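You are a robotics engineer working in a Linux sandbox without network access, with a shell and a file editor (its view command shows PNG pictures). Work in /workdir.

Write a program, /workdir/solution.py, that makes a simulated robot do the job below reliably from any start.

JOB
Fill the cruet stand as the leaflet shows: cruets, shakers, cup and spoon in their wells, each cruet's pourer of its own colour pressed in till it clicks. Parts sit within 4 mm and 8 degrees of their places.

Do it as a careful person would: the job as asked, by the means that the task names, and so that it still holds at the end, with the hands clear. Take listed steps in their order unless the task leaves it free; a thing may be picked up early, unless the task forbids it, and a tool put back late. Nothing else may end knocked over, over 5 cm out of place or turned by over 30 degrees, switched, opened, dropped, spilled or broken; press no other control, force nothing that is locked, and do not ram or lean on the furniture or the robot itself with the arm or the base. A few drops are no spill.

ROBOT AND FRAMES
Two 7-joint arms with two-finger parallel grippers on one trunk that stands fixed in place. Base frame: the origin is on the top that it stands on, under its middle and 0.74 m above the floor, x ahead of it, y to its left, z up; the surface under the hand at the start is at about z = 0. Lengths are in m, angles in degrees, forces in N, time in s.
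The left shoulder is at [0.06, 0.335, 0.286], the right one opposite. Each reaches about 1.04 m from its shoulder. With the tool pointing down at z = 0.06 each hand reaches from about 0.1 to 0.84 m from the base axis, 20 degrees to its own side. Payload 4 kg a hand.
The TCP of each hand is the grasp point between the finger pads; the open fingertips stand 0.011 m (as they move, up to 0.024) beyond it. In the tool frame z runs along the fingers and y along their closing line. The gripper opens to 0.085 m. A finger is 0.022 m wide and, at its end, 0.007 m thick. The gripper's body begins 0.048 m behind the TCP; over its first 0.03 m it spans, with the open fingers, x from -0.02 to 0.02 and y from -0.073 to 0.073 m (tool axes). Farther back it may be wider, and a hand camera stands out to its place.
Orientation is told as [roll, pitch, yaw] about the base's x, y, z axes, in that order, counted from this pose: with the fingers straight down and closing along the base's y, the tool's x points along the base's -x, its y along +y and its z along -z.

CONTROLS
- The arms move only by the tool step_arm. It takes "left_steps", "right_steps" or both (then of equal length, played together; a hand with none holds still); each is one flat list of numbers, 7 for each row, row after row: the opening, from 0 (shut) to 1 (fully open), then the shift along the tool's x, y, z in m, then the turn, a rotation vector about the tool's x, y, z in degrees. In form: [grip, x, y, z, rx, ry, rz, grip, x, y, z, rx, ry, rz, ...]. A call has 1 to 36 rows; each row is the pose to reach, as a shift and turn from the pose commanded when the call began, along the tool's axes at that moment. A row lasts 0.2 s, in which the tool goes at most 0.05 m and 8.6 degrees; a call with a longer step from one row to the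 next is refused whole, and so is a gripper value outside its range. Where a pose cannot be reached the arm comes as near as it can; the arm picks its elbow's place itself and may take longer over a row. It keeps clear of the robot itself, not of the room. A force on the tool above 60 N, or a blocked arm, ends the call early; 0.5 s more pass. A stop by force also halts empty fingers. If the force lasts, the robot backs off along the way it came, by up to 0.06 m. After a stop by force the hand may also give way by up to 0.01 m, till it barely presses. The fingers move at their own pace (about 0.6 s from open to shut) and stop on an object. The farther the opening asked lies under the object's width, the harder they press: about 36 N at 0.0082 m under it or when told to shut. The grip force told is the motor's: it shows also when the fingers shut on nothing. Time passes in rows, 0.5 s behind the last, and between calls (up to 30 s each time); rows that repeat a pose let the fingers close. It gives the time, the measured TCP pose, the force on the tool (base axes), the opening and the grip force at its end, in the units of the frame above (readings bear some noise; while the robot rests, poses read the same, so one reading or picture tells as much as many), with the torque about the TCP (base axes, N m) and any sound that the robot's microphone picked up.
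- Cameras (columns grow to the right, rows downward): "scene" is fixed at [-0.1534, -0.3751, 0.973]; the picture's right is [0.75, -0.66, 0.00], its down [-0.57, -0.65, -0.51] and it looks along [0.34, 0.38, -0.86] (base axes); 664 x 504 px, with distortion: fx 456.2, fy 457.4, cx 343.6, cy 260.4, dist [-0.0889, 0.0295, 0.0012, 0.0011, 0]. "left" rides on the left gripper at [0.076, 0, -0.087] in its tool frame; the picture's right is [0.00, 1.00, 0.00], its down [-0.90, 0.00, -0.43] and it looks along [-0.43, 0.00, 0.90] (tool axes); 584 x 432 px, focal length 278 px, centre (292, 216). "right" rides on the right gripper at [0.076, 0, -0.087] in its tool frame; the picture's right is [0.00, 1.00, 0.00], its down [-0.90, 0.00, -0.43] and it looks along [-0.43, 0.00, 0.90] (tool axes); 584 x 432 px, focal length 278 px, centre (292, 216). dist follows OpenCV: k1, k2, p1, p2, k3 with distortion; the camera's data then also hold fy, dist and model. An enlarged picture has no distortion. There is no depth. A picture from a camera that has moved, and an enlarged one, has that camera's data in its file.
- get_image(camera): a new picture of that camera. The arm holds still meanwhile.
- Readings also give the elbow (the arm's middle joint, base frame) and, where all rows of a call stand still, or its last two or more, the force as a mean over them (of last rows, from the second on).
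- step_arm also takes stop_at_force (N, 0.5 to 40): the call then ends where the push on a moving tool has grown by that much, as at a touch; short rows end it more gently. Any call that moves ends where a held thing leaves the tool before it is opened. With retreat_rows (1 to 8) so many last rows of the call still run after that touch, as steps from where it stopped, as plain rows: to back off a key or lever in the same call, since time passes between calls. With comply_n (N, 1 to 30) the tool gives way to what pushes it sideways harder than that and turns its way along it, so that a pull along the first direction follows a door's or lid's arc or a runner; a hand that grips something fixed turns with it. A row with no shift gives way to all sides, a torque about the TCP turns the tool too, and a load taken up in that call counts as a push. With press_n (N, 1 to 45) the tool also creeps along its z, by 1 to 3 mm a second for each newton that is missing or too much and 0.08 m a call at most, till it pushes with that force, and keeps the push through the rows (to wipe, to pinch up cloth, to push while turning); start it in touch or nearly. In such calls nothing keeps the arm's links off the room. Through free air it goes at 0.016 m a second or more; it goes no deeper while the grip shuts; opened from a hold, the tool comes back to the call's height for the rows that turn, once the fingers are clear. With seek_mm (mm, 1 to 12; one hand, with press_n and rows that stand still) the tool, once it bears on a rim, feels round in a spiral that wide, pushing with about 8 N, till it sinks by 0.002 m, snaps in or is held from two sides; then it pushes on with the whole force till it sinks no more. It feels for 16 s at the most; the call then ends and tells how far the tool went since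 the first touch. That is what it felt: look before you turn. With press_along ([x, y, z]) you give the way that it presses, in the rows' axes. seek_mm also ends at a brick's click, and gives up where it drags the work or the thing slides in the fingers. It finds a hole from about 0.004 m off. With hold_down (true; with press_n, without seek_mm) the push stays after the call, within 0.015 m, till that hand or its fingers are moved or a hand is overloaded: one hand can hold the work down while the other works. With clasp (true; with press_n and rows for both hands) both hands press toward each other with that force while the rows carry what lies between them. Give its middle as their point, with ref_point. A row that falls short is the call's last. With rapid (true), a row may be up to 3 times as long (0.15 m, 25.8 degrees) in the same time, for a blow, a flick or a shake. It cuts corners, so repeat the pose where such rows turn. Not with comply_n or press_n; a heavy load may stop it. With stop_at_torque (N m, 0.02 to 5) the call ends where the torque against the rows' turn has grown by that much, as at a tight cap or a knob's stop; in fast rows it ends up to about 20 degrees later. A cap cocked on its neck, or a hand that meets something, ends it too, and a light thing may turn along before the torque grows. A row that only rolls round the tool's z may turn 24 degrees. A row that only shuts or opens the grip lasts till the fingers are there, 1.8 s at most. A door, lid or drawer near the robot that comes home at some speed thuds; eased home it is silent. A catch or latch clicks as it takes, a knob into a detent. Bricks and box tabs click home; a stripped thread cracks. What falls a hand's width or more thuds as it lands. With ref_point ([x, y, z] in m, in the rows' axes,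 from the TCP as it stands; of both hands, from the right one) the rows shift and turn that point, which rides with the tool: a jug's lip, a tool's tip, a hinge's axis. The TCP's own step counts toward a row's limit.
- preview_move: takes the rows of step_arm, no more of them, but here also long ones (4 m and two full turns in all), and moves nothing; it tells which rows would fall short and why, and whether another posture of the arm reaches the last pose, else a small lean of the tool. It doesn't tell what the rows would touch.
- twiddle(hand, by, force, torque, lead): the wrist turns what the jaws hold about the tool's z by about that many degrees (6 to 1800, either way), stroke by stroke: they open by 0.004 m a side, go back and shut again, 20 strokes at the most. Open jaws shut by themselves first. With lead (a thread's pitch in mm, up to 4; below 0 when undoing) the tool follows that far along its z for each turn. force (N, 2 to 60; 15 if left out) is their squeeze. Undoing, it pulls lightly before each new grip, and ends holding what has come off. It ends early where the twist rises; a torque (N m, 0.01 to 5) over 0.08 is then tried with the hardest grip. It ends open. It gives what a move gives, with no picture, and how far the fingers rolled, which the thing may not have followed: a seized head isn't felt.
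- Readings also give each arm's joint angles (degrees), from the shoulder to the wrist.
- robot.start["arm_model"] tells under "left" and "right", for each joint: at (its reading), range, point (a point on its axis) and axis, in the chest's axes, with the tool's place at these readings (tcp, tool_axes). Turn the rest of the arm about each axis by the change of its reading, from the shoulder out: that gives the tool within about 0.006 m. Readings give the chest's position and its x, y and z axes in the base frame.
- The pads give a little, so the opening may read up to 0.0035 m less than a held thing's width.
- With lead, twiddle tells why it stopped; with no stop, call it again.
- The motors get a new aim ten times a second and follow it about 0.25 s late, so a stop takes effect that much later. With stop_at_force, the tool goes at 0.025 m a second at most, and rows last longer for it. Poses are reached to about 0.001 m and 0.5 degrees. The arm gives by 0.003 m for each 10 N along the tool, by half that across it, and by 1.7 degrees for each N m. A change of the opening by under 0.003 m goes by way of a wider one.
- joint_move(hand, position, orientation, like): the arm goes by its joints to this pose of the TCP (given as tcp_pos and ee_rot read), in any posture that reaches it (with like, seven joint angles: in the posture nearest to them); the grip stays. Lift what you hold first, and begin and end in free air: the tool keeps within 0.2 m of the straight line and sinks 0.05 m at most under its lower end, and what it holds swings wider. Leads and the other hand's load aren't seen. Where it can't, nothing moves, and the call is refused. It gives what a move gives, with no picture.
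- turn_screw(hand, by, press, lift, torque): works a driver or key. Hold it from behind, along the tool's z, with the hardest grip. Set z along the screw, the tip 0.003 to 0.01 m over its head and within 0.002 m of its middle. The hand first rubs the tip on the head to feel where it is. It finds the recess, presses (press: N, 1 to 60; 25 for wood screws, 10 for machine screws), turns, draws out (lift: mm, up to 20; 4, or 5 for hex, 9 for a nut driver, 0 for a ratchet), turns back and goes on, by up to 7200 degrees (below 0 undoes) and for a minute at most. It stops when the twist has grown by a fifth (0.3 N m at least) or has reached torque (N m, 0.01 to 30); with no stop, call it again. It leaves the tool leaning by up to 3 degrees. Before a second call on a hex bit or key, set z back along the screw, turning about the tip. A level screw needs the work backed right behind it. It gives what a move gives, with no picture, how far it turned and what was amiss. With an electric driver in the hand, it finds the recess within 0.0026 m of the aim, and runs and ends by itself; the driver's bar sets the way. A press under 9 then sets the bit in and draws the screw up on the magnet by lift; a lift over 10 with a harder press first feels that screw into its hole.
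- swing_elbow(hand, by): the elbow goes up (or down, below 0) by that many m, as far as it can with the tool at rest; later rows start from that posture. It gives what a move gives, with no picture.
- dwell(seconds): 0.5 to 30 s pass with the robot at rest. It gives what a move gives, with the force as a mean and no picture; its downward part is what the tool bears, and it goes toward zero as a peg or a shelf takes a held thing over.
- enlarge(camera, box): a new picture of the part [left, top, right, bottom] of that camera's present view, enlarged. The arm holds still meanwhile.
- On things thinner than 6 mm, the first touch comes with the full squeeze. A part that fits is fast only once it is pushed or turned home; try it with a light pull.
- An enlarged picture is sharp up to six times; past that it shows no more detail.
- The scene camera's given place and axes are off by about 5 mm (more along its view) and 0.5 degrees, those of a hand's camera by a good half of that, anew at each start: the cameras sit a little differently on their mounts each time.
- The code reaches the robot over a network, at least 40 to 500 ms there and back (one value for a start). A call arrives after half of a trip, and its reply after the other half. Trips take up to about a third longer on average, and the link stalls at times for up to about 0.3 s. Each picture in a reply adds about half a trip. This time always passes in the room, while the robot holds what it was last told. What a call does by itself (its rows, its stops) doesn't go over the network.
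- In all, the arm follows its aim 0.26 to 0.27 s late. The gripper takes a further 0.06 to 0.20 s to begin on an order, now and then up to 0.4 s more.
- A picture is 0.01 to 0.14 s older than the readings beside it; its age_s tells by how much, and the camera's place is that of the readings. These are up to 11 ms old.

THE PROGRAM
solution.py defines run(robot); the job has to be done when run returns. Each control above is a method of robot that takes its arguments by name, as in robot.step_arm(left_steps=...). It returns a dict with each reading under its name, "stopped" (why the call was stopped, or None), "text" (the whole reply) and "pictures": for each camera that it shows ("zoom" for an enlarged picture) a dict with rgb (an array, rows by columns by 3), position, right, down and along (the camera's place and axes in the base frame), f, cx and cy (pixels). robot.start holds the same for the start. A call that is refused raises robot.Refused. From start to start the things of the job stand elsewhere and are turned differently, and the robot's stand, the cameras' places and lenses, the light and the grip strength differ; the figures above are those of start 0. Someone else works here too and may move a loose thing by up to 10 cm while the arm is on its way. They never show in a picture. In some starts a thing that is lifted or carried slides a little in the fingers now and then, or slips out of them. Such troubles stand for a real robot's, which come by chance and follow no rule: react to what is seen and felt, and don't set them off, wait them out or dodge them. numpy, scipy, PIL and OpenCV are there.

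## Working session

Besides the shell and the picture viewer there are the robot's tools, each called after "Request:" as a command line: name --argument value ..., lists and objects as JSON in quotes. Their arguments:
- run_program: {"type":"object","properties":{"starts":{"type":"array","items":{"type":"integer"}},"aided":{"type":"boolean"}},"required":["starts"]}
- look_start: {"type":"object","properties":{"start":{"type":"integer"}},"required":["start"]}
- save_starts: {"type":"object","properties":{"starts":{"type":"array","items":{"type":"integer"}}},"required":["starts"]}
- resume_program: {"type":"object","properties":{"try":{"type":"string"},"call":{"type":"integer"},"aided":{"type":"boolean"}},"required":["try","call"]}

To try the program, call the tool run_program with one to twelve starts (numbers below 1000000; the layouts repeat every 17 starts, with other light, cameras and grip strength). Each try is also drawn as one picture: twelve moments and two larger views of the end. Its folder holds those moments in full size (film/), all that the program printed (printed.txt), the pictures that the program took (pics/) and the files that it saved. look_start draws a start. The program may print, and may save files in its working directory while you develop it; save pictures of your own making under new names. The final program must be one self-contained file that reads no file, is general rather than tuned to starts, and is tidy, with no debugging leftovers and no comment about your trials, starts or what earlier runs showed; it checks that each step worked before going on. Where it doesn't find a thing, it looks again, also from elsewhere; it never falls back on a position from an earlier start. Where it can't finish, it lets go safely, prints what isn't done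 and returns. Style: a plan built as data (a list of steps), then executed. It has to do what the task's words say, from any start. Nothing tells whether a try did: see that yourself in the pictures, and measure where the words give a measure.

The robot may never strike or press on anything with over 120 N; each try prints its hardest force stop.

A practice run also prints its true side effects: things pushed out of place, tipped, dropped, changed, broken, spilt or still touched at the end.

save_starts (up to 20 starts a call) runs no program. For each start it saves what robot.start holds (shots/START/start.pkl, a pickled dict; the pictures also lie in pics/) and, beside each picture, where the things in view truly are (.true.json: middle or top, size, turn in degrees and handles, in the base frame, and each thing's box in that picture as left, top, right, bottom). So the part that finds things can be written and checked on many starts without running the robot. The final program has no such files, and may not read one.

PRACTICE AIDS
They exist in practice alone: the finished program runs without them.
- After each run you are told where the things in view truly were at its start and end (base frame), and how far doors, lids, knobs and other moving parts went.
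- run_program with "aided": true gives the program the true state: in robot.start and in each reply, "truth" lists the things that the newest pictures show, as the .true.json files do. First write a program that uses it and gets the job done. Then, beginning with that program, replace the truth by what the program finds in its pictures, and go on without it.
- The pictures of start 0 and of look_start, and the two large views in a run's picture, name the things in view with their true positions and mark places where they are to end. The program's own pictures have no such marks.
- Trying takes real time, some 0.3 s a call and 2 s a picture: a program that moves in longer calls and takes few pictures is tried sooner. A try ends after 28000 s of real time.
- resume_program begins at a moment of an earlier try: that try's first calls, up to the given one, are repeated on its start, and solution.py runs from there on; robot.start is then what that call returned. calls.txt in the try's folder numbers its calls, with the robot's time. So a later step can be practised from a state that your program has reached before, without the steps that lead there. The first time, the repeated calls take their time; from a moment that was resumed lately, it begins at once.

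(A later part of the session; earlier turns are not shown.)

```bash
cd /workdir; cat dev/p5_find.py
```

```text
# ---------------------------------------------------------------- finding things

TABLE = np.array([[0.0, -0.8], [0.76, 0.8]])
WIDE_SEARCH = np.array([16, 12, 8, 6, 4, 3]) * MM
NEAR_SEARCH = np.array([7, 5, 3.5, 2.5, 1.5]) * MM
FINE_SEARCH = np.array([2.5, 1.5, 1, 1]) * MM
FAINT, CLEAR = 0.14, 0.28
LABEL_ARC = 61
NUDGES = flat(*grid(*[np.arange(-5, 6) * 4 * MM] * 2, np.arange(-12, 13, 2)).T)


def by_worth(entries):
    return max(entries, key=lambda entry: entry[0])


def edge_marks(thing, view, others):
    """For each point of the thing's outline: how plainly an edge shows there (0 to 1), and pixels per metre."""
    _, pixels, normals, density = view.outline(thing, others)
    if len(pixels) < 5:
        return np.zeros((2, 0))
    offsets = np.maximum(0.6 * MM * density, 0.8)[:, None] * [-1, 0, 1]
    middles = pixels[:, None] + normals[:, None] * offsets[..., None]
    across, along = (norm(sample(view.features, middles + way[:, None]) - sample(view.features, middles - way[:, None]))
                     for way in (normals, normals[:, ::-1] * [1, -1]))
    return np.clip((across - along) / (across + 8), 0, 1).max(1), density


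def support(thing, views, others):
    """How well the pictures bear out the thing's edges and its tones, from 0 to 1.

    A spoon that stands on end mirrors what is round it, so that only its edges tell.
    """
    edges, tones = np.zeros(2), np.zeros((len(thing.paint), 2))
    for view in views:
        plainness, density = edge_marks(thing, view, others)
        if not len(density):
            continue
        edges += density.mean() * np.array([plainness.sum(), len(density)])
        for total, (tone, marks) in zip(tones, thing.paint):
            places, outward = moved(thing.pose, marks).transpose(1, 0, 2)
            facing = np.maximum(np.sum(outward * unit(view.pose[:3, 3] - places), 1) - 0.25, 0) ** 2
            facing *= density.mean() * view.sees(places + 0.5 * MM * outward, [thing, *others])
            total += [facing @ view.lens.palette[tone][view.cell_at(places)], facing.sum()]
    shares = 0.2 + 0.8 * tones[:, 0] / (tones[:, 1] + 20)
    if thing.shape is SPOON and thing.pose[2, 2] > 0.98:
        shares[:] = 0.48
    return edges[0] / (edges[1] + 5000) * np.exp(np.average(np.log(shares), weights=(tones[:, 1] + 1) ** 0.6))


class Votes:
    """For a lattice of points: in what share of the pictures each shows a tone."""

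    def __init__(self, views, tones, region, heights, step, covered=()):
        self.low, self.step = np.append(region[0], heights[0]), step
        size = tuple(int(n) for n in (region[1] - region[0]) / step + 1)
        totals = np.zeros((len(heights), size[1], size[0], len(tones) + 1), np.float32)
        for view in views:
            free = view.open.copy()
            for thing in covered:
                view.paint_over(free, thing.skin)
            layers = np.dstack([view.tone(tone) * free for tone in tones] + [free]).astype(np.float32)
            layers = cv2.GaussianBlur(layers, (0, 0), 0.3 * step * view.f / max(view.pose[2, 3], 0.15))
            camera = np.column_stack([view.f * EX, view.f * EY, [*view.middle, 1]]) @ view.pose[:3, :3].T
            for total, z in zip(totals, heights):
                plane = camera @ np.column_stack([EX * step, EY * step, np.append(region[0], z) - view.pose[:3, 3]])
                total += cv2.warpPerspective(layers, plane, size, flags=cv2.INTER_LINEAR | cv2.WARP_INVERSE_MAP)
        self.shares = {tone: (totals[..., i] / (totals[..., -1] + 0.4)).T.copy() for i, tone in enumerate(tones)}

    def at(self, tone, points):
        cells, shares = np.rint((points - self.low) / self.step).astype(np.int32), self.shares[tone]
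        return shares.ravel()[np.ravel_multi_index(np.moveaxis(cells, -1, 0), shares.shape, mode="clip")]

    def peaks(self, tone, count):
        """The places of the clearest small blots."""
        shares = self.shares[tone]
        blots = (ndimage.gaussian_filter(shares, (2.5, 2.5, 1.5)) - ndimage.gaussian_filter(shares, (7, 7, 0))).max(2)
        x, y = np.nonzero((blots == ndimage.maximum_filter(blots, 7)) & (blots > max(0.04, 0.25 * blots.max())))
        return self.low[:2] + self.step * np.column_stack([x, y])[np.argsort(-blots[x, y])[:count]]

    def best(self, marks, halo, poses):
        """Of these poses, the one that puts the marks on their tones and the halo off the first, with its worth."""
        poses = poses.reshape(-1, 4, 4)
        worth = sum(self.at(tone, carry(poses, points)).sum(1) for tone, points in marks)
        worth = worth / sum(len(points) for _, points in marks) - self.at(marks[0][0], carry(poses, halo)).mean(1)
        return worth.max(), poses[worth.argmax()]


def fringe(places):
    """Points a little outside the flat patch that these places sample."""
    low, high = places.min(0) / MM - 28, places.max(0) / MM + 28
    return rectangle(low[0], high[0], low[1], high[1], low[2] + 28, 30)[:, 0]


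def find_furniture(thing, views, others, bounds):
    """A large thing that stands flat on the table at its likeliest place, after its support."""
    tone, places = thing.paint[0][0], thing.paint[0][1][:, 0]
    halo = fringe(places)
    faces_robot = thing.shape is LEAFLET
    if faces_robot:
        halo = halo[halo[:, 1] < places[:, 1].min()]
    heights = np.arange(places[:, 2].min(), places[:, 2].max() + 8 * MM, 8 * MM)
    votes = Votes(views, [tone], TABLE, heights, 8 * MM, others)
    spots = grid(np.arange(0.13, 0.7, 0.02), np.arange(-0.5, 0.5, 0.02),
                 np.arange(-120, -59, 10) if faces_robot else np.arange(0, 180, 15))
    spots = spots[(spots[:, 1] > bounds[0, 1] + 0.06) & (spots[:, 1] < bounds[1, 1] - 0.06)]
    found = []
    for _ in range(2):
        pose = votes.best([(tone, places)], halo, flat(*spots.T))[1]
        spots = spots[norm(spots[:, :2] - pose[:2, 3]) > 0.2]
        pose = votes.best([(tone, places)], halo, pose @ NUDGES)[1]
        for yaw in [0] if faces_robot else [0, 90, 180, 270]:
            guess = fit(thing.at(pose @ flat(0, 0, yaw)), views, leeway(15, 0, 0, 5), WIDE_SEARCH, others)
            found.append((support(guess, views, others), guess))
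    return by_worth(found)


def find_pushed(stand, contents, views, others):
    """The likeliest pose of a stand that may have been pushed aside with what is in it."""
    marks = [(tone, local(stand.pose, carry(thing.pose, patches[:, 0])))
             for thing in (stand, *contents) for tone, patches in thing.paint[:1] if tone != "steel"]
    region = stand.centre[:2] + np.array([[-0.36], [0.36]])
    votes = Votes(views, list(dict(marks)), region, np.arange(22, 160, 4) * MM, 4 * MM, others)
    halo, pushes = fringe(marks[0][1]), grid(*[np.arange(-10, 11) * 16 * MM] * 2, [0])
    pose = by_worth(votes.best(marks, halo, stand.pose @ flat(*pushes.T[:2], yaw)) for yaw in range(-48, 49, 8))[1]
    return votes.best(marks, halo, pose @ NUDGES)[1]


def calibrated(stand, views):
    """The stand, whichever way round it is, fitted together with the lenses, which are left adjusted."""
    lenses, trials = list(dict.fromkeys(view.lens for view in views)), []
    given = [(lens.mount, lens.stretch) for lens in lenses]
    for yaw, aside in itertools.product((0, 180), (0, -12 * MM, 12 * MM)):
        guess = fit(stand.at(stand.pose @ flat(0, aside, yaw)), views, leeway(15, 0, 0, 5), WIDE_SEARCH[1:])
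        for lens in lenses * 2:
            guess = fit(guess, [view for view in views if view.lens is lens], leeway(10, 0, 0, 3),
                        np.array([12, 8, 5, 3, 2, 1, 1]) * MM, lens=lens)
        trials.append((support(guess, views, []), guess, [(lens.mount, lens.stretch) for lens in lenses]))
        for lens, setting in zip(lenses, given):
            lens.mount, lens.stretch = setting
    _, stand, settings = by_worth(trials)
    for lens, setting in zip(lenses, settings):
        lens.mount, lens.stretch = setting
    return stand


def table_ends(views):
    """The y of the wall on the right and of the table's left end: the two long edges that run ahead.

    A shadow may show as a second edge just beyond the wall's foot.
    """
    ys = np.arange(-0.95, 0.95, 0.002)
    points = grid(np.arange(0.1, 0.62, 0.01), ys, [0]).reshape(-1, len(ys), 3)
    total, count = 0, 0.5
    for view in views:
        seen, features = (sample(image, view.project(points)) for image in (view.open, view.features))
        seen = seen[:, 2:] * seen[:, :-2]
        total, count = total + seen * norm(features[:, 2:] - features[:, :-2]), count + seen
    strength, ys = np.percentile(total / count, 30, axis=0), ys[1:-1]
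    wall = np.argmax(strength * (ys < -0.35))
    wall += np.flatnonzero(strength[wall:wall + 12] >= 0.8 * strength[wall])[-1]
    return ys[wall], ys[np.argmax(strength * (ys > 0.35))]


def clearance(points, things, most=0.09):
    """Distance from points to the table and to the things on it."""
    gaps = np.minimum(points[..., 2], most)
    low, high = points.reshape(-1, 3).min(0, initial=9) - most, points.reshape(-1, 3).max(0, initial=-9) + most
    for thing in things:
        if (thing.low < high).all() and (thing.high > low).all():
            near = ((points > thing.low - most) & (points < thing.high + most)).all(-1)
            gaps[near] = np.minimum(gaps[near], thing.distance(points[near]))
    return gaps


def ground(places, things):
    """The height of the table's or the furniture's top at these places."""
    furniture = [thing for thing in things if isinstance(thing.shape, Blocks)]
    column = (places * [1, 1, 0])[..., None, :] + EZ * np.arange(1, STAND_TOP, 2)[:, None] * MM
    return np.sum(clearance(column, furniture, MM) < 0, -1) * 2 * MM


def unrest(thing, others):
    """How far the thing is sunk into others, or could still drop or tip."""
    gaps = clearance(thing.skin, others, 0.04)
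    behind = np.maximum(ring(8) @ (thing.centre - thing.skin).T, 0)
    return max(-gaps.min(), (gaps + 0.3 * behind).min(1).max())


def merit(thing, views, others):
    odds = 0.9 if thing.shape is SPOON and thing.pose[2, 1] > 0.5 else 1
    return odds * support(thing, views, others) / (1 + (max(unrest(thing, others) - 2.5 * MM, 0) / (10 * MM)) ** 2)


def showing(views, thing, count=5):
    """The nearest of the views that show the thing."""
    views = [view for view in views if view.sees(thing.skin).mean() > 0.5]
    return sorted(views, key=lambda view: norm(view.pose[:3, 3] - thing.centre) / view.f)[:count]


def settle(thing, views, others, reaches=NEAR_SEARCH):
    """A loose thing fitted to the pictures, upright on what is under it if it stands, after its merit."""
    free = fit(thing, views, leeway(6, 5, 10, 10), reaches, others)
    best = merit(free, views, others), free
    if thing.shape is not SPOON and angle(free.pose[:3, 2], EZ) < 25:
        standing = thing.at(flat(*free.centre[:2], heading(free.pose), ground(free.centre, others)))
        standing = fit(standing, views, leeway(6, 0, 0, 0), reaches, others)
        if (worth := merit(standing, views, others)) > 0.92 * best[0]:
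            return worth, standing
    return best


def polish(thing, views, others):
    """The best of settling a thing either way round, also from a little along its axis."""
    found = []
    for reverse in (False, True):
        if reverse and thing.shape is SPOON:
            thing = thing.at(thing.pose @ frame(0 * EX, turn(EZ, 180)))
        elif reverse:
            thing = thing.spun(turn(np.cross(thing.pose[:3, 2], EZ) + 1e-3 * EX, 180))
        for slide in (0, -8 * MM, 8 * MM):
            found.append(settle(thing.at(shifted(thing.pose, slide * thing.pose[:3, 2])), views, others))
    return by_worth(found)


def leaning(tilts, step=15, roll=0):
    """Attitudes whose z leans by these angles, to every side; at no roll their -y looks upward."""
    return np.vstack([turn(EZ, np.arange(0, 360, step)) @ turn(EX, -tilt) @ turn(EZ, roll) for tilt in tilts])


def attitudes(shape):
    """Groups of attitudes that a loose thing may rest in."""
    if shape is SPOON:
        return [leaning((64, 73, 82), 7.5), leaning((91, 102), 7.5), leaning((80, 92), 7.5, 180)]
    groups = [np.eye(3)[None], leaning((83, 90, 97)), leaning((20,), 30), leaning((45, 65), 20)]
    return groups + [turn(EX, 180)[None]] * (shape is not POURER)


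def find_part(part, views, others, region):
    """A loose part at its likeliest place, after its merit."""
    shape, tones = part.shape, [tone for tone, _ in part.paint]
    votes = Votes(views, tones, region, np.arange(2, 126, 4) * MM, 4 * MM,
                  [thing for thing in others if not isinstance(thing.shape, Blocks)])
    marks = [(tone, patches[:, 0] - 0.08 * shape.reach * patches[:, 1] * (shape is not SPOON))
             for tone, patches in part.paint]
    anchor = SPOON.seat[:3, 3] if shape is SPOON else marks[0][1].mean(0)
    halo = shape.centre + np.random.default_rng(0).uniform(-1, 1, (6000, 3)) * (shape.reach + 9 * MM)
    halo = halo[np.argsort(np.abs(shape.distance(halo) - 9 * MM))[:40]]

    def inside(worth, thing):
        return worth * (np.clip(thing.centre[:2], *region) == thing.centre[:2]).all(), thing

    guesses = []
    for peak in votes.peaks(tones[0], 12):
        corner = np.append(peak - 0.16, 0)
        relief = ground(corner + grid(*[np.arange(54) * 6 * MM] * 2, [0]), others).reshape(54, 54)
        relief = ndimage.minimum_filter(relief, 3)

        def resting(spot, step, spins):
            lattice = np.append(spot, 0) + grid(*[np.arange(-2, 3) * step] * 2, [0])
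            poses = frame(lattice[:, None], spins) @ frame(-anchor)
            skin = carry(poses, shape.skin[::2])
            x, y = np.moveaxis(np.clip(np.rint((skin - corner)[..., :2] / (6 * MM)).astype(int), 0, 53), -1, 0)
            return shifted(poses, EZ * (relief[x, y] - skin[..., 2]).max(-1)[..., None])

        for spins in attitudes(shape):
            worth, pose = votes.best(marks, halo, resting(peak, shape.reach / 5, spins))
            worth, pose = votes.best(marks, halo, resting(carry(pose, anchor[None])[0, :2], 3.5 * MM, spins))
            guesses.append(inside(worth, part.at(pose)))
    guesses.sort(key=lambda guess: -guess[0])
    guesses = [guess for worth, guess in guesses[:14] if worth > 0.4 * guesses[0][0]]
    if not guesses:
        return 0.0, part
    part = by_worth(inside(*settle(guess, showing(views, guess), others)) for guess in guesses)[1]
    views = showing(views, part)
    best = polish(part, views, others)
    if best[0] < CLEAR:
        pivot = np.vstack([points for _, points in marks]).mean(0)
        for spin in leaning((20, 50, 88), 30):
            guess = part.at(frame(carry(part.pose, pivot[None])[0], spin) @ frame(-pivot))
            guess = part.at(shifted(guess.pose, EZ * (ground(guess.centre, others) - guess.skin[:, 2].min())))
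            best = by_worth([best, settle(guess, views, others, WIDE_SEARCH[1:])])
        best = polish(best[1], views, others)
    return inside(*best)


def find_parts(parts, views, others, region):
    """Several loose parts; where two claim one place, the one that fits it better gets it."""
    found = [(*find_part(part, views, others, region), len(others)) for part in parts]
    others, accepted = list(others), []
    while found:
        found.sort(key=lambda entry: entry[0])
        worth, part, known = found.pop()
        rivals = others[known:]
        if rivals and worth > 0 and (worth < CLEAR or clearance((part.skin + part.centre) / 2, rivals).min() < 0):
            found.append((*find_part(part, views, others, region), len(others)))
        elif worth > FAINT:
            accepted.append(part)
            others.append(part)
    return accepted


def in_fingers(held, tool, pads, views, others):
    """A held part fitted to the pictures: it may have slid or pivoted between the pads, and a bowl may have rolled."""
    by_bowl = held.shape is SPOON and local(held.pose, pads)[2] > 0.095
    shifts = np.vstack([tool[:3, :3], np.zeros((3, 3))]) * [4 * MM, (1.5 if by_bowl else 0.5) * MM, 4 * MM]
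    spins = np.radians([6, 4, 6] if by_bowl else [0.7, 2.5, 0.7])

    def fitted(guess, spin, shift, reaches=NEAR_SEARCH[1:]):
        guess = guess.at(frame(pads + shift, from_vector(np.radians(spin))) @ shifted(guess.pose, -pads))
        turns = np.vstack([np.cross(tool[:3, :3].T, guess.centre - pads).T, tool[:3, :3]]) * spins
        guess = fit(guess, views, np.hstack([shifts, turns]), reaches, others)
        marks = np.concatenate([edge_marks(guess, view, others)[0] for view in views])
        slide, pivot = norm(local(guess.pose, pads) - local(held.pose, pads)), apart(guess.pose, held.pose)[1]
        return marks.sum() / (len(marks) + 30) / (1 + slide / (2 * MM)) ** 0.1 / (1 + pivot / 2) ** 0.08, guess

    axis, drops = tool[:3, 1], -EZ * MM * np.array([[0], [5], [10]])
    sideways = grid((-8, 0, 8), [0], (0, 8, 16)) @ tool[:3, :3].T * MM
    guesses = [(0 * axis, shift) for shift in (*drops, *drops - EZ * 15 * MM, *sideways)]
    guesses += [(side * pivot * axis, drop) for pivot in (8, 18, 30, 45, 60, 80) for side in (-1, 1)
                for drop in drops[::2]]
    if by_bowl:
        guesses += [(held.pose[:3, :3] @ spin, 0) for spin in grid((-8, 0, 8), (-12, 0, 12), (-30, -15, 0, 15, 30))]
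    best = by_worth([fitted(held, 0 * axis, 0, FINE_SEARCH)] + [fitted(held, *guess) for guess in guesses])
    return by_worth([best] + [fitted(best[1], pivot * axis, drop - drops[1], NEAR_SEARCH[2:])
                              for pivot in (-3, 0, 3) for drop in drops])[1]


def labelled(cruet, views, others):
    """The cruet turned about its axis so that its label lies towards its -y, and how plainly the label shows."""
    out, heights = ring(360), np.array([41, 51, 58, 65, 75])
    points = carry(cruet.pose, ((22.3 * out[:, None] + EZ * heights[:, None]) * MM).reshape(-1, 3))
    paler, changes, weights, squareness = np.zeros((4, 360))
    for view in views:
        sight = view.pose[:3, 3] - points[2::5]
        square = np.clip(np.sum(out @ cruet.pose[:3, :3].T * unit(sight), 1) / 0.2 - 1.3, 0, 1.5)
        square *= view.sees(points, [cruet, *others]).reshape(360, 5).all(1)
        weight = square ** 2 * view.f / norm(sight)
        blue = sample(view.rgb, view.project(points))[:, 2].reshape(360, 5) + 8
        paper, glass = blue[:, 1:4].max(1), blue[:, ::4].mean(1)
        paler += weight * np.clip(np.log(paper / glass) / 0.3 - 1, -1, 1)
        changes += weight * np.gradient(paper - glass)
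        weights, squareness = weights + weight, np.maximum(squareness, square)
    trust = np.minimum(squareness, 1) / (weights + 1)
    evidence = paler * trust
    window = ndimage.uniform_filter1d(evidence, 2 * LABEL_ARC + 1, mode="wrap")
    window = ndimage.gaussian_filter1d(window, 1.5, mode="wrap")
    window += 0.01 * ndimage.gaussian_filter1d(evidence, 40, mode="wrap")
    changes = ndimage.gaussian_filter1d(changes * trust, 2.5, mode="wrap")
    ends = np.roll(changes, LABEL_ARC) - np.roll(changes, -LABEL_ARC)
    middle = np.argmax(ends + 20 * window * (np.abs(wrap(np.arange(360) - window.argmax())) < 14))
    bare = max(-evidence[(middle + side * (LABEL_ARC + np.arange(4, 12))) % 360].mean() for side in (-1, 1))
    return cruet.at(cruet.pose @ flat(0, 0, middle + 90.0)), min(1.5 * window[middle], bare)


CRUETS = {"oil cruet": "green", "balsamic cruet": "purple", "lemon cruet": "yellow", "syrup cruet": "orange"}


def all_things():
    wood = patch(grid(np.linspace(-122, 122, 9), [-64, -38, -14, 22, 42, 64], [STAND_TOP]), EZ)
    bamboo = patch(grid(*[np.linspace(-112, 112, 6)] * 2, [12]), EZ)
    furniture = [Thing("stand", STAND, [("walnut", wood)]), Thing("leaflet", LEAFLET, [("white", LEAFLET.face)]),
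                 Thing("drying board", DRYING_BOARD, [("bamboo", bamboo)]),
                 Thing("bamboo board", BOARD, [("bamboo", bamboo)])]
    parts = [Thing(name, CRUET, [(tone, CRUET.band(10, 25, 40, 76, 86, 96, 110))]) for name, tone in CRUETS.items()]
    parts += [Thing(tone + " pourer", POURER, [(tone, POURER.band(17, 22, 27, 29)), ("black", POURER.band(7))])
              for tone in CRUETS.values()]
    cap = np.vstack([disc(68, 14), SHAKER.band(60)])
    parts += [Thing(name, SHAKER, [("steel", cap), (tone, SHAKER.band(5, 20, 34, 51))])
              for name, tone in (("salt shaker", "white"), ("pepper shaker", "black"))]
    parts += [Thing("cup", CUP, [("steel", np.vstack([disc(56, 27), disc(56, 18), CUP.band(28)]))]),
              Thing("spoon", SPOON, [("steel", SPOON.face)])]
    return furniture, parts
```

```bash
cd /workdir && sed -n 520,685p dev/p8_job.py; cat dev/p4_vision.py
```

```text
        self.confirm(name)

    def straighten(self, spoon, views):
        """Stand a spoon that has fallen in its slot upright, turning it about the edge that it leans on."""
        seat, side = self.seat_of(spoon.name)[0], self.fallen(spoon)
        edge = seat[:3, 3] + seat[:3, :3] @ (0, side * 2 * MM, WELL_DEPTH)
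        self.adjust(spoon, edge, turn(seat[:3, 0], side * SLOT_PLAY), views)

    def confirm(self, name):
        """Count a part as seated if the hands' cameras show it so from where they are, and a pourer has clicked."""
        skin = self.things[name].skin
        self.seated.discard(name)
        if part := self.sitting(name, [arm.picture(skin) for arm in self.arms if not arm.parked]):
            self.things[name] = part
            if name not in POURERS or self.spare_clicks() > 0:
                self.seated.add(name)

    def carry_in(self, part, views, may_wait):
        """Take a loose part to its seat, or a step nearer to it; False if it had better wait for others."""
        name, (goal, mates) = part.name, self.seat_of(part.name)
        way = self.planner.way(part, goal, mates)
        if may_wait and (way is None or way.cost > EASY):
            return False
        if (way is None or way.cost > HOPELESS) and self.clear_round([part.at(goal)] + [part] * (way is None)):
            return True
        if way is None:
            self.draw_out(part)
            return True
        self.take(part, way, views)
        self.planner.detours[name] += way.rest is not None
        arm = self.hand_over(way.arm) if way.relayed else way.arm
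        if self.put(arm, way.rest) and name != "spoon":
            self.confirm(name)
        return True

    def bring(self, name, may_wait):
        """Look at a part and do what is next to seat it; False if it had better wait for the others of its step."""
        views = self.look(name)
        part = self.things[name]
        if name in POURERS and name in self.contents() and angle(part.pose[:3, 2], EZ) < 12:
            self.press_home(part, views)
        elif name not in self.contents() or not self.sitting(name, views):
            return self.carry_in(part, views, may_wait)
        elif self.fallen(part):
            self.straighten(part, views)
        else:
            self.seated.add(name)
        return True

    # ---- the steps

    def survey(self, names):
        """Find the table's ends, the furniture and the parts."""
        views, table = [], grid(np.linspace(0.1, 0.5, 30), np.linspace(-0.4, 0.45, 50), [0])
        for doubt in (2, 1.5, 3):
            views += self.overview()
            self.balance(views, table, np.mean(TONES["table"][:2], 0), doubt)
            self.room.bounds[:, 1] = table_ends(views)
            self.things.clear()
            if self.furnish(views, self.furniture[:2]):
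                break
        else:
            raise Mishap("the stand and its leaflet are not to be found")
        self.room.bounds[1, 0], self.room.unseen_height = self.things["leaflet"].high[0], 0.19
        self.calibrate(views)
        self.room.bounds[:, 1] = table_ends(views)
        self.furnish(views, self.furniture[1:])
        self.room.bounds[1, 0] = self.things["leaflet"].high[0]
        self.search(names, views)
        for _ in range(2):
            if missing := [name for name in names if name not in self.things]:
                self.search(missing, self.overview())
        self.room.unseen_height = 0

    def make_room(self, names):
        """Set aside what lies on the stand, or so near it that it could not be taken once the stand fills."""
        for name in names:
            if name in self.things and self.things["stand"].distance(self.things[name].skin).min() < 0.08:
                planner, seat = self.later(name)
                way = planner.way(self.things[name], *seat)
                if way is None or way.cost > 2 * EASY or ground(self.things[name].skin, [self.things["stand"]]).any():
                    self.attempt(self.set_aside, name)

    def seat(self, names):
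        queue = collections.deque((name, 0) for name in names if name not in POURERS or POURERS[name] in self.seated)
        while queue:
            name, tries = queue.popleft()
            if name not in self.seated and tries < TRIES:
                waits = self.attempt(self.bring, name, tries == 0 and len(queue) > 0) is False
                (queue.append if waits else queue.appendleft)((name, tries + 1))

    def face_labels(self, names):
        """Read the labels from the stand's front, and turn each cruet whose label is turned away."""
        for rounds_left in range(5, -1, -1):
            self.attempt(self.read_labels, [name for name in names if name in self.seated])
            askew = [name for name, error in self.label_errors.items()
                     if abs(error) > LABEL_SLACK and name in self.seated]
            if not askew or not rounds_left:
                return
            for name in askew:
                self.attempt(self.turn_label, name)
            self.seat(askew)

    def stand_views(self, sides):
        """Pictures of the stand and what is in it, from these directions of its own frame."""
        stand, views = self.things["stand"], []
        contents = np.vstack([self.things[name].skin for name in ("stand", *self.contents())])
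        for side in sides:
            way = stand.pose[:3, :3] @ unit(side)
            arm = self.view_from(self.nearest_arms(stand), stand.at(shifted(stand.pose, EZ * 0.05)), 0.3, views,
                                 angle(way, EZ), towards(way))
            views += [arm.picture(), arm.picture(contents, 1.05)]
        self.check_stand(views)
        return views

    def read_labels(self, names):
        views = self.stand_views([(-0.6, -1, 1), (0.6, -1, 1)])
        for name in names:
            cruet = self.find_label(self.sitting(name, views) or self.things[name], views, self.room.without(name))
            self.things[name] = cruet
            self.label_errors[name] = wrap(heading(cruet.pose) - heading(self.things["stand"].pose))

    def inspect(self, names):
        """Look the filled stand over, and put right what is not as it should be."""
        for _ in range(3):
            self.face_labels(CRUETS)
            if self.spare_clicks() < 0:
                self.seated.difference_update(POURERS)
            if views := self.attempt(self.stand_views, [(-0.7, -1, 1.6), (0.7, -1, 1.6), (0, 1, 2)]):
                self.seated = {name for name in self.seated
                               if (part := self.sitting(name, views)) and not self.fallen(part)}
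                if self.seated == set(names):
                    return
            self.seat([name for name in names if name not in self.seated])

    def attempt(self, action, *arguments):
        """Do something that may go wrong, unless time is up or a hand could not be freed."""
        if self.readings["clock"] > PATIENCE or any(arm.load is not None for arm in self.arms):
            return None
        try:
            return action(*arguments)
        except Exception as trouble:
            print(trouble)
            self.free_hands()
            return None

    def finish(self):
        """Leave the hands empty and clear, and tell what is not done."""
        self.free_hands()
        for arm in self.arms:
            with contextlib.suppress(Mishap):
                arm.park()
        undone = [f"the {name} is not in its place" for name in ORDER if name not in self.seated]
        undone += [f"the label of the {name} is turned away"
                   for name, error in self.label_errors.items() if abs(error) > 8]
        print("Not done: " + "; ".join(undone) + "." if undone else "The cruet stand is filled.")


def run(robot):
    job = Job(robot)
    try:
        for step, names in PLAN:
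            getattr(job, step)(names)
    except Exception as trouble:
        print(trouble)
    job.finish()


# ---------------------------------------------------------------- pictures

class Thing:
    """A shape with patches of known tone (the first is the most telling) and, once found, a pose."""

    def __init__(self, name, shape, paint, pose=None):
        self.name, self.shape, self.paint, self.pose = name, shape, paint, pose
        if pose is not None:
            self.centre, self.skin = carry(pose, shape.centre[None])[0], carry(pose, shape.skin)
            self.low, self.high = self.skin.min(0) - MM, self.skin.max(0) + MM

    def at(self, pose):
        return Thing(self.name, self.shape, self.paint, pose)

    def spun(self, spin, shift=0):
        """The thing turned about its centre, and shifted."""
        return self.at(frame(self.centre + shift, spin) @ shifted(self.pose, -self.centre))

    def distance(self, points):
        return self.shape.distance(local(self.pose, points))


# A tone is a band of colours from dark to bright, each as log(red / green), log(green / blue) and
# log(green) less those of the stand's wood, and the band's spread in the first two.
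TONES = {
    "table": ((-0.12, 0.01, 0.0), (-0.24, -0.15, 0.95), 0.015, 0.035),
    "bamboo": ((-0.05, 0.19, -0.3), (-0.11, 0.04, 0.65), 0.012, 0.04),
    "walnut": ((0.07, 0.16, -0.8), (-0.05, -0.1, 0.35), 0.015, 0.06),
    "green": ((-0.36, 0.24, -0.45), (-0.36, 0.1, 0.4), 0.04, 0.1),
    "purple": ((0.12, -0.48, -0.9), (0.02, -0.4, 0.2), 0.06, 0.08),
    "yellow": ((-0.12, 0.72, 0.0), (-0.16, 0.52, 0.85), 0.025, 0.15),
    "orange": ((0.28, 0.44, -0.35), (0.17, 0.12, 0.4), 0.03, 0.11),
    "steel": ((-0.17, -0.12, -0.5), (-0.37, -0.38, 1.1), 0.015, 0.07),
    "white": ((-0.22, -0.17, 0.25), (-0.33, -0.31, 1.0), 0.015, 0.04),
    "black": ((-0.17, -0.08, -1.1), (-0.2, -0.1, -0.1), 0.02, 0.15),
}
BACKGROUND = {"table": 2.0, "bamboo": 1.0, "walnut": 1.0}
TONE_CELL, TONE_LOW, TONE_CELLS = np.array([0.0125, 0.025, 0.08]), np.array([-0.3, -0.4, 2.9]), (104, 88, 36)


def colour(rgb):
    logs = np.log(rgb + 8)
    return np.stack([logs[..., 0] - logs[..., 1], logs[..., 1] - logs[..., 2], logs[..., 1]], -1)


def tone_cells(rgb):
    cells = ((colour(rgb) - TONE_LOW) / TONE_CELL).astype(int)
    return np.ravel_multi_index(np.moveaxis(cells, -1, 0), TONE_CELLS, mode="clip")


class Lens:
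    """A hand camera: where it sits on its gripper, how far its focal length is off, and how it shows colours."""

    def __init__(self, picture, tool):
        axes = np.transpose([picture["right"], picture["down"], picture["along"]])
        self.mount = inverse(tool) @ frame(picture["position"], Rotation.from_matrix(axes).as_matrix())
        self.size, self.focal = np.array(picture["rgb"].shape[1::-1]), picture["f"]
        self.stretch, self.palette = 1.0, {}

    def pixels(self, tool, points):
        seen = local(tool @ self.mount, points)
        return self.size / 2 + self.focal * seen[:, :2] / np.maximum(seen[:, 2:], 0.02)

    def balance(self, wood, doubt=1.0):
        """Tabulate how likely each colour is each tone, given the colour that the stand's wood has here."""
        random, counts = np.random.default_rng(0), {}
        for name, (dark, bright, red_spread, blue_spread) in TONES.items():
            share, (red, blue, light) = random.random((60000, 1)), random.normal(size=(3, 60000)) * doubt
            blue *= blue_spread
            band = wood + dark + share * np.subtract(bright, dark)
            red, blue, green = (band + np.column_stack([red * red_spread + 0.3 * blue, blue, 0.06 * light])).T
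            rgb = np.clip(np.exp(np.column_stack([green + red, green, green - blue])) - 8, 0, 255)
            cells = np.bincount(tone_cells(rgb), minlength=np.prod(TONE_CELLS)).reshape(TONE_CELLS)
            counts[name] = ndimage.gaussian_filter(cells.astype(np.float32), 0.8).ravel()
        for name, count in counts.items():
            rivals = sum(counts[rival] * weight for rival, weight in BACKGROUND.items() if rival != name)
            self.palette[name] = count / (count + rivals + 0.3)


def sample(image, pixels):
    pixels = np.nan_to_num(pixels).astype(np.float32)
    values = cv2.remap(image, pixels.reshape(len(pixels), -1, 2), None, cv2.INTER_LINEAR,
                       borderMode=cv2.BORDER_REPLICATE)
    return values.reshape(pixels.shape[:-1] + image.shape[2:])


class View:
    """One picture of a hand camera, with the robot's own body masked out."""
    CONTRAST = np.array([[0.2, 0.3, 0.1], [1.0, -1.0, 0.0], [0.0, 0.8, -0.8]], np.float32)
    AROUND = unit([p for p in grid(*[(-1, 0, 1)] * 3) if p.any()])

    def __init__(self, picture, lens, tool, body):
        self.lens, self.tool, self.focal = lens, tool, picture["f"]
        self.middle = np.array([picture["cx"], picture["cy"]]) - 0.5
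        self.rgb = cv2.GaussianBlur(np.asarray(picture["rgb"], np.float32), (0, 0), 0.8)
        self.features = self.rgb @ self.CONTRAST.T * np.float32(150 / np.percentile(self.rgb[..., 1], 75))
        self.body, self.cells = body, tone_cells(self.rgb)
        self.mask()

    def mask(self):
        """Note for each pixel how far the view is free of the robot."""
        pieces = [np.array(ends)[:, None] + self.AROUND * capsule[6] * 1.08 for capsule in self.body
                  for ends in itertools.pairwise(np.linspace(capsule[:3], capsule[3:6], 4))]
        depths = local(self.pose, np.mean(pieces, (1, 2)))[:, 2]
        self.range = np.full(self.rgb.shape[:2], 9, np.float32)
        for i in np.argsort(-depths):
            self.paint_over(self.range, pieces[i], depths[i])
        self.range = cv2.erode(np.pad(self.range[3:-3, 3:-3], 3), np.ones((5, 5), np.uint8))
        self.open = np.uint8(self.range == 9)

    def paint_over(self, mask, points, value=0):
        points = points[local(self.pose, points)[..., 2] > 0.02]
        if len(points) > 2:
            cv2.fillConvexPoly(mask, cv2.convexHull(np.rint(self.project(points)).astype(np.int32)), value)

    @property
    def pose(self):
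        return self.tool @ self.lens.mount

    @property
    def f(self):
        return self.focal * self.lens.stretch

    def tone(self, name):
        return self.lens.palette[name][self.cells]

    def cell_at(self, points):
        return tone_cells(sample(self.rgb, self.project(points)))

    def project(self, points):
        seen = local(self.pose, points)
        return self.middle + self.f * seen[..., :2] / np.maximum(seen[..., 2:], 1e-3)

    def sees(self, points, things=()):
        """Which points lie in the open part of the picture with none of the things before them."""
        if not len(points):
            return np.zeros(0, bool)
        free = sample(self.range, self.project(points)) > np.abs(local(self.pose, points)[:, 2])
        rays = unit(self.pose[:3, 3] - points)
        if things:
            offsets = np.array([thing.centre for thing in things])[:, None] - points
            reaches, tops = np.transpose([(thing.shape.reach, thing.high[2]) for thing in things])[..., None]
            middles = np.sum(offsets * rays, -1)
            halves = np.sqrt(np.maximum(reaches ** 2 - np.sum(offsets ** 2, -1) + middles ** 2, 0))
            tests = (halves > 0) & (middles + halves > 2 * MM) & ((points[:, 2] < tops) | (rays[:, 2] < 0))
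            for thing, middle, half, test in zip(things, middles, halves, tests):
                if (test := test & free).any():
                    near, far = np.maximum(middle - half, 1.5 * MM)[test, None], (middle + half)[test, None]
                    depths = near * (far / near) ** np.linspace(0, 1, 24)
                    probes = points[test, None] + depths[..., None] * rays[test, None]
                    free[test] = ~thing.shape.contains(local(thing.pose, probes)).any(1)
        return free

    def outline(self, thing, others=()):
        """The thing's edges that show here: places, pixels, outward directions and pixels per metre."""
        edges = moved(thing.pose, thing.shape.outline(local(thing.pose, self.pose[:3, 3])))
        edges = edges[self.sees(edges[:, 0], [thing, *others])]
        pixels = self.project(edges[:, 0])
        along, outward = (self.project(edges[:, 0] + 1e-4 * edges[:, i]) - pixels for i in (1, 2))
        normals = unit(along[:, ::-1] * [1, -1])
        normals *= np.where(np.sum(normals * outward, 1) < 0, -1, 1)[:, None]
        return edges[:, 0], pixels, normals, self.f / local(self.pose, edges[:, 0])[:, 2]

    def edge_near(self, pixels, normals, reach):
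        """How far along each normal the best edge lies (pixels), and how clear it is (0 to 1)."""
        steps = np.linspace(-1.2, 1.2, 19)
        middles = pixels[:, None] + (steps * reach[:, None])[..., None] * normals[:, None]
        half = (np.maximum(reach * 0.1, 0.9)[:, None] * normals)[:, None]
        strength = norm(sample(self.features, middles + half) - sample(self.features, middles - half))
        before, here, after = strength[:, :-2], strength[:, 1:-1], strength[:, 2:]
        worth = (here >= before) * (here >= after) * here / (here + 12) * np.exp(-steps[1:-1] ** 2)
        best = worth.argmax(1)
        before, here, after, worth = (v[np.arange(len(best)), best] for v in (before, here, after, worth))
        between_steps = np.clip((after - before) / (4 * here - 2 * before - 2 * after + 1e-6), -0.5, 0.5)
        return (steps[best + 1] + between_steps * (steps[1] - steps[0])) * reach, (worth > 0) * here / (here + 8)


def fit(thing, views, freedom, reaches, others=(), lens=None):
    """The thing moved till its edges meet those in the pictures.

    freedom holds one shift and turn (base axes, about the thing's centre) in each column, as large as
    is likely. The edges are sought within each of the reaches in turn. A given lens is adjusted too.
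    """
    lens_freedom = np.array([4 * MM] * 3 + [0.01] * 3 + [0.01]) if lens else np.zeros(0)
    gone = np.zeros(freedom.shape[1] + len(lens_freedom))
    for reach in reaches:
        rates, misses, weights, scales = [], [], [], []
        for view in views:
            places, pixels, normals, density = view.outline(thing, others)
            if not len(places):
                continue
            span = np.maximum(reach * density, 1.5)
            miss, clear = view.edge_near(pixels, normals, span)
            radial = np.sum(normals * (pixels - view.middle), 1)
            slope = np.column_stack([normals, -radial / view.f]) * density[:, None]
            pull = slope @ view.pose[:3, :3].T
            rate = np.hstack([pull, np.cross(places - thing.centre, pull)]) @ freedom
            if lens:
                own = np.column_stack([-slope, -np.cross(local(view.pose, places), slope), radial])
                rate = np.hstack([rate, own * lens_freedom * (view.lens is lens)])
            rates.append(rate), misses.append(miss), scales.append(0.3 * span)
            weights.append(clear / (1.0 + (0.3 * span) ** 2))
        if not rates:
            break
        rates, misses, weights, scales = map(np.concatenate, (rates, misses, weights, scales))
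        step = np.zeros(len(gone))
        for softness in (3, 1.5, 1, 1):
            trust = weights / (1 + ((misses - rates @ step) / (softness * scales)) ** 2) ** 2
            step = np.linalg.solve((rates.T * trust) @ rates + np.eye(len(gone)), (rates.T * trust) @ misses - gone)
        gone += step
        twist = freedom @ step[:freedom.shape[1]]
        thing = thing.spun(from_vector(twist[3:]), twist[:3])
        if lens:
            change = step[freedom.shape[1]:] * lens_freedom
            lens.mount = lens.mount @ frame(change[:3], from_vector(change[3:6]))
            lens.stretch *= 1 + change[6]
    return thing


def leeway(shift, lift, tilt, yaw):
    """A freedom for fit: sideways and upward in mm, tilting and turning in degrees."""
    return np.diag([shift * MM, shift * MM, lift * MM, *np.radians([tilt, tilt, yaw])])
```

```bash
cd /workdir && sed -n 1,300p dev/p8_job.py
```

```text
# ---------------------------------------------------------------- the job

POURERS = {tone + " pourer": cruet for cruet, tone in CRUETS.items()}
SHAKERS = ["salt shaker", "pepper shaker"]
ORDER = [*CRUETS, *POURERS, *SHAKERS, "cup", "spoon"]
PLAN = [
    ("survey", ORDER),
    ("make_room", ORDER),
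    ("seat", CRUETS),
    ("face_labels", CRUETS),
    ("seat", POURERS),
    ("seat", SHAKERS),
    ("seat", ["cup"]),
    ("seat", ["spoon"]),
    ("inspect", ORDER),
]

# Tool places as x, y, z and forward lean.
PARKS = {"left": (0.40, 0.40, 0.56, 25), "right": (0.40, -0.32, 0.56, 25)}
OVERVIEWS = {
    "left": [(0.48, 0.45, 0.43, 0), (0.33, 0.5, 0.42, 15), (0.33, 0.15, 0.42, 15), (0.48, 0.08, 0.43, 0)],
    "right": [(0.48, -0.32, 0.43, 0), (0.33, -0.34, 0.42, 15), (0.33, -0.12, 0.42, 15), (0.48, -0.05, 0.43, 0)],
}
PLUG, WELL_DEPTH = 14 * MM, (STAND_TOP - WELL_FLOOR) * MM
LABEL_SLACK, LEAN_SLACK, SLOT_PLAY = 4, 2.8, 4.7
STRICTNESS = {CRUET: 1.2, POURER: 1.2, SHAKER: 1.2, CUP: 1, SPOON: 1.55}
TAPS = 1.4 * MM * np.array([(0, 0), (0, 1), (0, -1), (1, 0), (-1, 0), (0, 2), (0, -2),
                            (1, 1), (-1, 1), (1, -1), (-1, -1)])
TRIES, PATIENCE = 10, 5000


def overhead(x, y, z, lean, yaw=180):
    return frame((x, y, z), turn(EY, -lean) @ turn(EZ, yaw) @ DOWN)


class Job:
    """The steps of the plan, and what they know of the table."""

    def __init__(self, robot):
        self.room, self.readings = Room(), dict(robot.start)
        self.things = self.room.things
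        self.arms = [Arm(robot, hand, self.readings, self.room) for hand in HANDS]
        for arm, partner in zip(self.arms, self.arms[::-1]):
            arm.partner, arm.parked_body = partner, np.repeat(arm.body()[:1], 2, 0)
        for arm in self.arms:
            tool = overhead(*PARKS[arm.hand])
            arm.parking = tool, arm.posture_for([tool], [])[1]
            arm.parked_body = arm.body(arm.parking[1])
        self.furniture, parts = all_things()
        self.parts = {part.name: part for part in parts}
        self.planner = Planner(self.room, self.arms, [])
        self.seated, self.label_errors, self.doubts = set(), {}, []
        self.rounds = 0

    # ---- where things belong

    def seat_of(self, name, things=None):
        """The pose that a part is to end in, and the things that it goes into."""
        things = things or self.things
        if cruet := POURERS.get(name):
            pose = things[cruet].pose if cruet in things else self.seat_of(cruet, things)[0]
            return pose @ frame(EZ * (CRUET.height - PLUG)), [cruet]
        x, y = np.array(WELLS.get(name, SLOT)[:2]) * MM
        return things["stand"].pose @ flat(x, y, 0, WELL_FLOOR * MM), ["stand"]

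    def contents(self):
        """The names of the parts that are in the stand, or nearly so."""
        return [name for name in ORDER
                if name in self.things and apart(self.things[name].pose, self.seat_of(name)[0])[0] < 0.016]

    def fallen(self, part):
        """1 for a spoon that has fallen back in its slot, -1 for one that has fallen forward, else 0."""
        lean = 90 - angle(part.pose[:3, 2], self.things["stand"].pose[:3, 1])
        return np.sign(lean) if part.shape is SPOON and abs(lean) > LEAN_SLACK else 0

    def spare_clicks(self):
        """How many more pourers were heard to click in, and not to pop out again, than count as seated."""
        return self.room.clicks - len(self.seated.intersection(POURERS))

    def loose(self, *excepted):
        return [thing for thing in self.room.without(*self.contents(), *excepted) if thing.name in self.parts]

    def forget(self, name):
        self.things.pop(name, None)
        self.seated.discard(name)

    def later(self, name):
        """A planner for the table as it will be when this part's turn comes, and the part's seat."""
        room = copy.copy(self.room)
        room.things = dict(self.things)
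        for earlier in ORDER[:ORDER.index(name)]:
            room.things[earlier] = self.parts[earlier].at(self.seat_of(earlier, room.things)[0])
        return Planner(room, self.arms, self.planner.failures), self.seat_of(name, room.things)

    # ---- looking

    def overview(self):
        """Pictures of the whole table by both hands; each round takes them from other places."""
        ahead, lower, yaw = [(0, 0, 180), (-0.04, 0.07, 140), (0.03, 0.05, 220)][self.rounds % 3]
        self.rounds += 1
        views = []
        for arm in sorted(self.arms, key=lambda arm: arm.parked):
            for x, y, z, lean in OVERVIEWS[arm.hand]:
                tool = overhead(x + ahead, y, z - lower, lean, yaw)
                if found := arm.posture_for([tool], self.room.without()):
                    arm.travel(tool, found[1])
                    views.append(arm.picture())
        return views

    def view_from(self, arms, thing, distance, earlier=(), slope=28, wish=None):
        """Bring the first of these arms that can to a good place for looking at a thing."""
        points = 0.8 * thing.skin[::len(thing.skin) // 14 + 1] + 0.2 * thing.centre
        points[:, 2] = np.maximum(points[:, 2], ground(points, self.room.without()) + 6 * MM)
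        for arm in arms * 2:
            with contextlib.suppress(NoWay):
                if spot := viewpoint(arm, thing.centre, points, distance, earlier, slope, wish):
                    arm.travel(*spot)
                    return arm
        raise NoWay(f"no place to look at the {thing.name} from")

    def nearest_arms(self, thing):
        """The arms with an empty hand, the handier one for this thing first."""
        return sorted((arm for arm in self.arms if arm.load is None),
                      key=lambda arm: abs(norm((thing.centre - arm.kinematics.shoulder)[:2]) - 0.35) + 0.2 * arm.parked)

    def balance(self, views, points, tone=0, doubt=1):
        """Learn how each camera shows colours, from points whose tone is known."""
        for arm in self.arms:
            colours = [colour(sample(view.rgb, view.project(points)))[view.sees(points)]
                       for view in views if view.lens is arm.lens]
            arm.lens.balance(np.median(np.vstack(colours), 0) - tone, doubt)

    def calibrate(self, views):
        """Learn from the stand how each camera sits on its hand and how it shows colours."""
        for arm in sorted(self.arms, key=lambda arm: arm.parked):
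            for yaw, distance in ((180, 0.44), (90, 0.32), (-90, 0.35)):
                self.view_from([arm], self.things["stand"], distance,
                               wish=lambda tools, _: angle(tools[:, :3, 0], turn(EZ, yaw) @ -EX) / 8)
                views.append(arm.picture())
        self.things["stand"] = calibrated(find_furniture(self.things["stand"], views, [], self.room.bounds)[1], views)
        for view in views:
            view.mask()
        wood = grid(np.linspace(-130, 130, 40), [-70, -12, -8, 72], [STAND_TOP + 0.5]) * MM
        self.balance(views, carry(self.things["stand"].pose, wood))

    def furnish(self, views, furniture):
        """Find these large things; whether they all show plainly."""
        plain = True
        for thing in furniture:
            others = self.room.without(thing.name)
            worth, self.things[thing.name] = find_furniture(thing, views, others, self.room.bounds)
            plain &= worth > FAINT
        return plain

    def search(self, names, views, phantoms=()):
        """Find these parts anywhere on the table, but not where the phantoms are."""
        for name in names:
            self.forget(name)
        found = find_parts([self.parts[name] for name in names], views, [*self.room.without(), *phantoms],
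                           self.room.around(0 * EX, 1.0))
        self.things.update((part.name, part) for part in found)

    def check_stand(self, views):
        """Bring the stand and what is in it up to date; where it does not show, it is sought anew."""
        old, contents = self.things["stand"], self.contents()
        others = self.room.without("stand", *contents)

        def filled(pose):
            return [self.things[name].at(pose @ inverse(old.pose) @ self.things[name].pose) for name in contents]

        def fitted(pose, freedom, reaches):
            return fit(old.at(pose), views, freedom, reaches, others + filled(pose))

        def judged(stand):
            group = [stand, *filled(stand.pose)]
            supports = [support(thing, views, others + [mate for mate in group if mate is not thing])
                        for thing in group]
            return (supports[0] + max(supports)) / 2, stand

        stand = fitted(old.pose, leeway(3, 0, 0, 1), NEAR_SEARCH)
        if (worth := support(stand, views, others + filled(stand.pose))) < CLEAR:
            views = []
            with contextlib.suppress(NoWay):
                for _ in range(2):
                    views.append(self.view_from(self.nearest_arms(old), old, 0.4, views).picture())
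            pose = find_pushed(old, filled(old.pose), views, others)
            for _ in range(3):
                guesses = [old.pose, *pose @ flat(*grid([0], (-8 * MM, 0, 8 * MM), (-7, 0, 7)).T)]
                worth, stand = by_worth(judged(fitted(guess, leeway(8, 0, 0, 4), NEAR_SEARCH)) for guess in guesses)
                pose = stand.pose
        if worth > FAINT:
            self.things.update((thing.name, thing) for thing in [stand, *filled(stand.pose)])

    def sitting(self, name, views):
        """The part in its seat if the pictures show it there, else None."""
        goal, others, found = self.seat_of(name)[0], self.room.without(name), [(FAINT, None)]
        if name == "spoon":
            spins, freedom = turn(EX, [-4.8, -2.4, 0]), leeway(1, 0.1, 1.5, 4)
        else:
            spins, freedom = turn(EZ, [heading(self.things[name].pose) - heading(goal)]), leeway(1.5, 2, 2, 0)
        for pose in goal @ frame(0 * EX, spins):
            ideal = self.parts[name].at(pose)
            part = fit(ideal, views, freedom, NEAR_SEARCH[1:], others)
            if norm(part.centre - ideal.centre) < 3.5 * MM and apart(part.pose, pose)[1] < 7:
                found.append((support(part, views, others), part))
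        return by_worth(found)[1]

    def refresh(self, views, near):
        """Bring the loose neighbours of a part up to date."""
        for thing in self.loose(near.name):
            others = self.room.without(thing.name)
            good = [view for view in views if view.sees(thing.skin).mean() > 0.8]
            if norm(thing.centre - near.centre) < 0.2 and len(good) > 1:
                worth, found = settle(thing, good, others)
                if worth < CLEAR:
                    region = self.room.around(thing.centre, 0.14)
                    worth, found = by_worth([(worth, found), find_part(thing, views, others, region)])
                if worth > CLEAR:
                    self.things[thing.name] = found

    def find_label(self, cruet, views, others):
        """The cruet turned as its label tells; where that is not plain, it is looked at from the label's side."""
        for _ in range(2):
            cruet, plainness = labelled(cruet, views, others)
            if plainness > 0.35 or cruet.pose[2, 1] > 0.5:
                return cruet
            arm = self.view_from(self.nearest_arms(cruet), cruet, 0.26, views, 48,
                                 towards(0.9 * EZ - cruet.pose[:3, 1]))
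            views = views + [arm.picture(cruet.skin)]
        return labelled(cruet, views, others)[0]

    def look_closely(self, name):
        """Pictures that show the part plainly, which is then known where it is; or none."""
        views, strictness = [], STRICTNESS[self.parts[name].shape]
        for needed in (None, CLEAR, 0.24, 0.18):
            arm = self.view_from(self.nearest_arms(self.things[name]), self.things[name], 0.26, views)
            views = views[-4:] + [arm.picture(), arm.picture(self.things[name].skin, 1.8)]
            if needed is None:
                continue
            if good := [view for view in views[::2] if view.sees(self.things["stand"].skin).mean() > 0.7]:
                self.check_stand(good)
            part, seat, others = self.things[name], self.seat_of(name)[0], self.room.without(name)
            guesses = [part]
            if norm((part.centre - seat[:3, 3])[:2]) < 0.04:
                if found := self.sitting(name, views):
                    self.things[name] = found
                    return views
                guesses.append(part.at(shifted(seat, EZ * 8 * MM)))
            worth, found = by_worth(polish(guess, views, others) for guess in guesses)
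            if worth < CLEAR + 0.08:
                region = self.room.around(part.centre, 0.16)
                worth, found = by_worth([(worth, found), find_part(part, views, others, region)])
            if worth > FAINT * strictness:
                self.things[name] = found
            if worth > needed * strictness and norm(found.centre - part.centre) < 0.02:
                if found.shape is CRUET:
                    self.things[name] = self.find_label(found, views, others)
                self.refresh(views[::2], found)
                self.room.bounds[1, 0] = max(self.room.bounds[1, 0], found.high[0])
                return views
        return []

    def look(self, name):
        """Pictures of a part from close by; where it is not found, the whole table and then its seat are searched."""
        phantoms = []
        for attempt in range(4):
            if attempt == 3:
                self.things[name] = self.parts[name].at(self.seat_of(name)[0])
            elif attempt or name not in self.things:
                self.search([name], self.overview(), phantoms[1:])
            if name in self.things:
                phantoms.append(self.things[name])
                if views := self.look_closely(name):
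                    return views
        self.forget(name)
        raise Mishap(f"the {name} is not to be found")

    # ---- handling

    def measure_load(self, arm):
        """Find how the load sits in the fingers by both hands' cameras; the other hand's wide pictures."""
        held, tool = arm.held, arm.tool
        close, wide = [arm.picture(held.skin, 1.6)], []
        for _ in range(2 if held.shape is SPOON else 1):
            with contextlib.suppress(NoWay):
                watcher = self.view_from([arm.partner], held, 0.3, close, 55,
                                         lambda _, sights: ((np.abs(sights @ tool[:3, 1]) - 0.6) / 0.25) ** 2)
                close.append(watcher.picture(held.skin, 1.7))
                wide.append(watcher.picture())
        pads = carry(tool, EZ[None] * (fingertip(arm.width) - 5 * MM))[0]
        held = in_fingers(held, tool, pads, close, self.room.without())
        arm.load = held.at(inverse(tool) @ held.pose)
        return wide

    def close_on(self, arm, part, grasp, dig=0):
        """Reach for a part from close by, a little deeper if there is room for that, and shut the fingers."""
        tool = part.pose @ grasp.tool
        arm.arrive(backed(tool, BACK_OFF - 10 * MM))
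```

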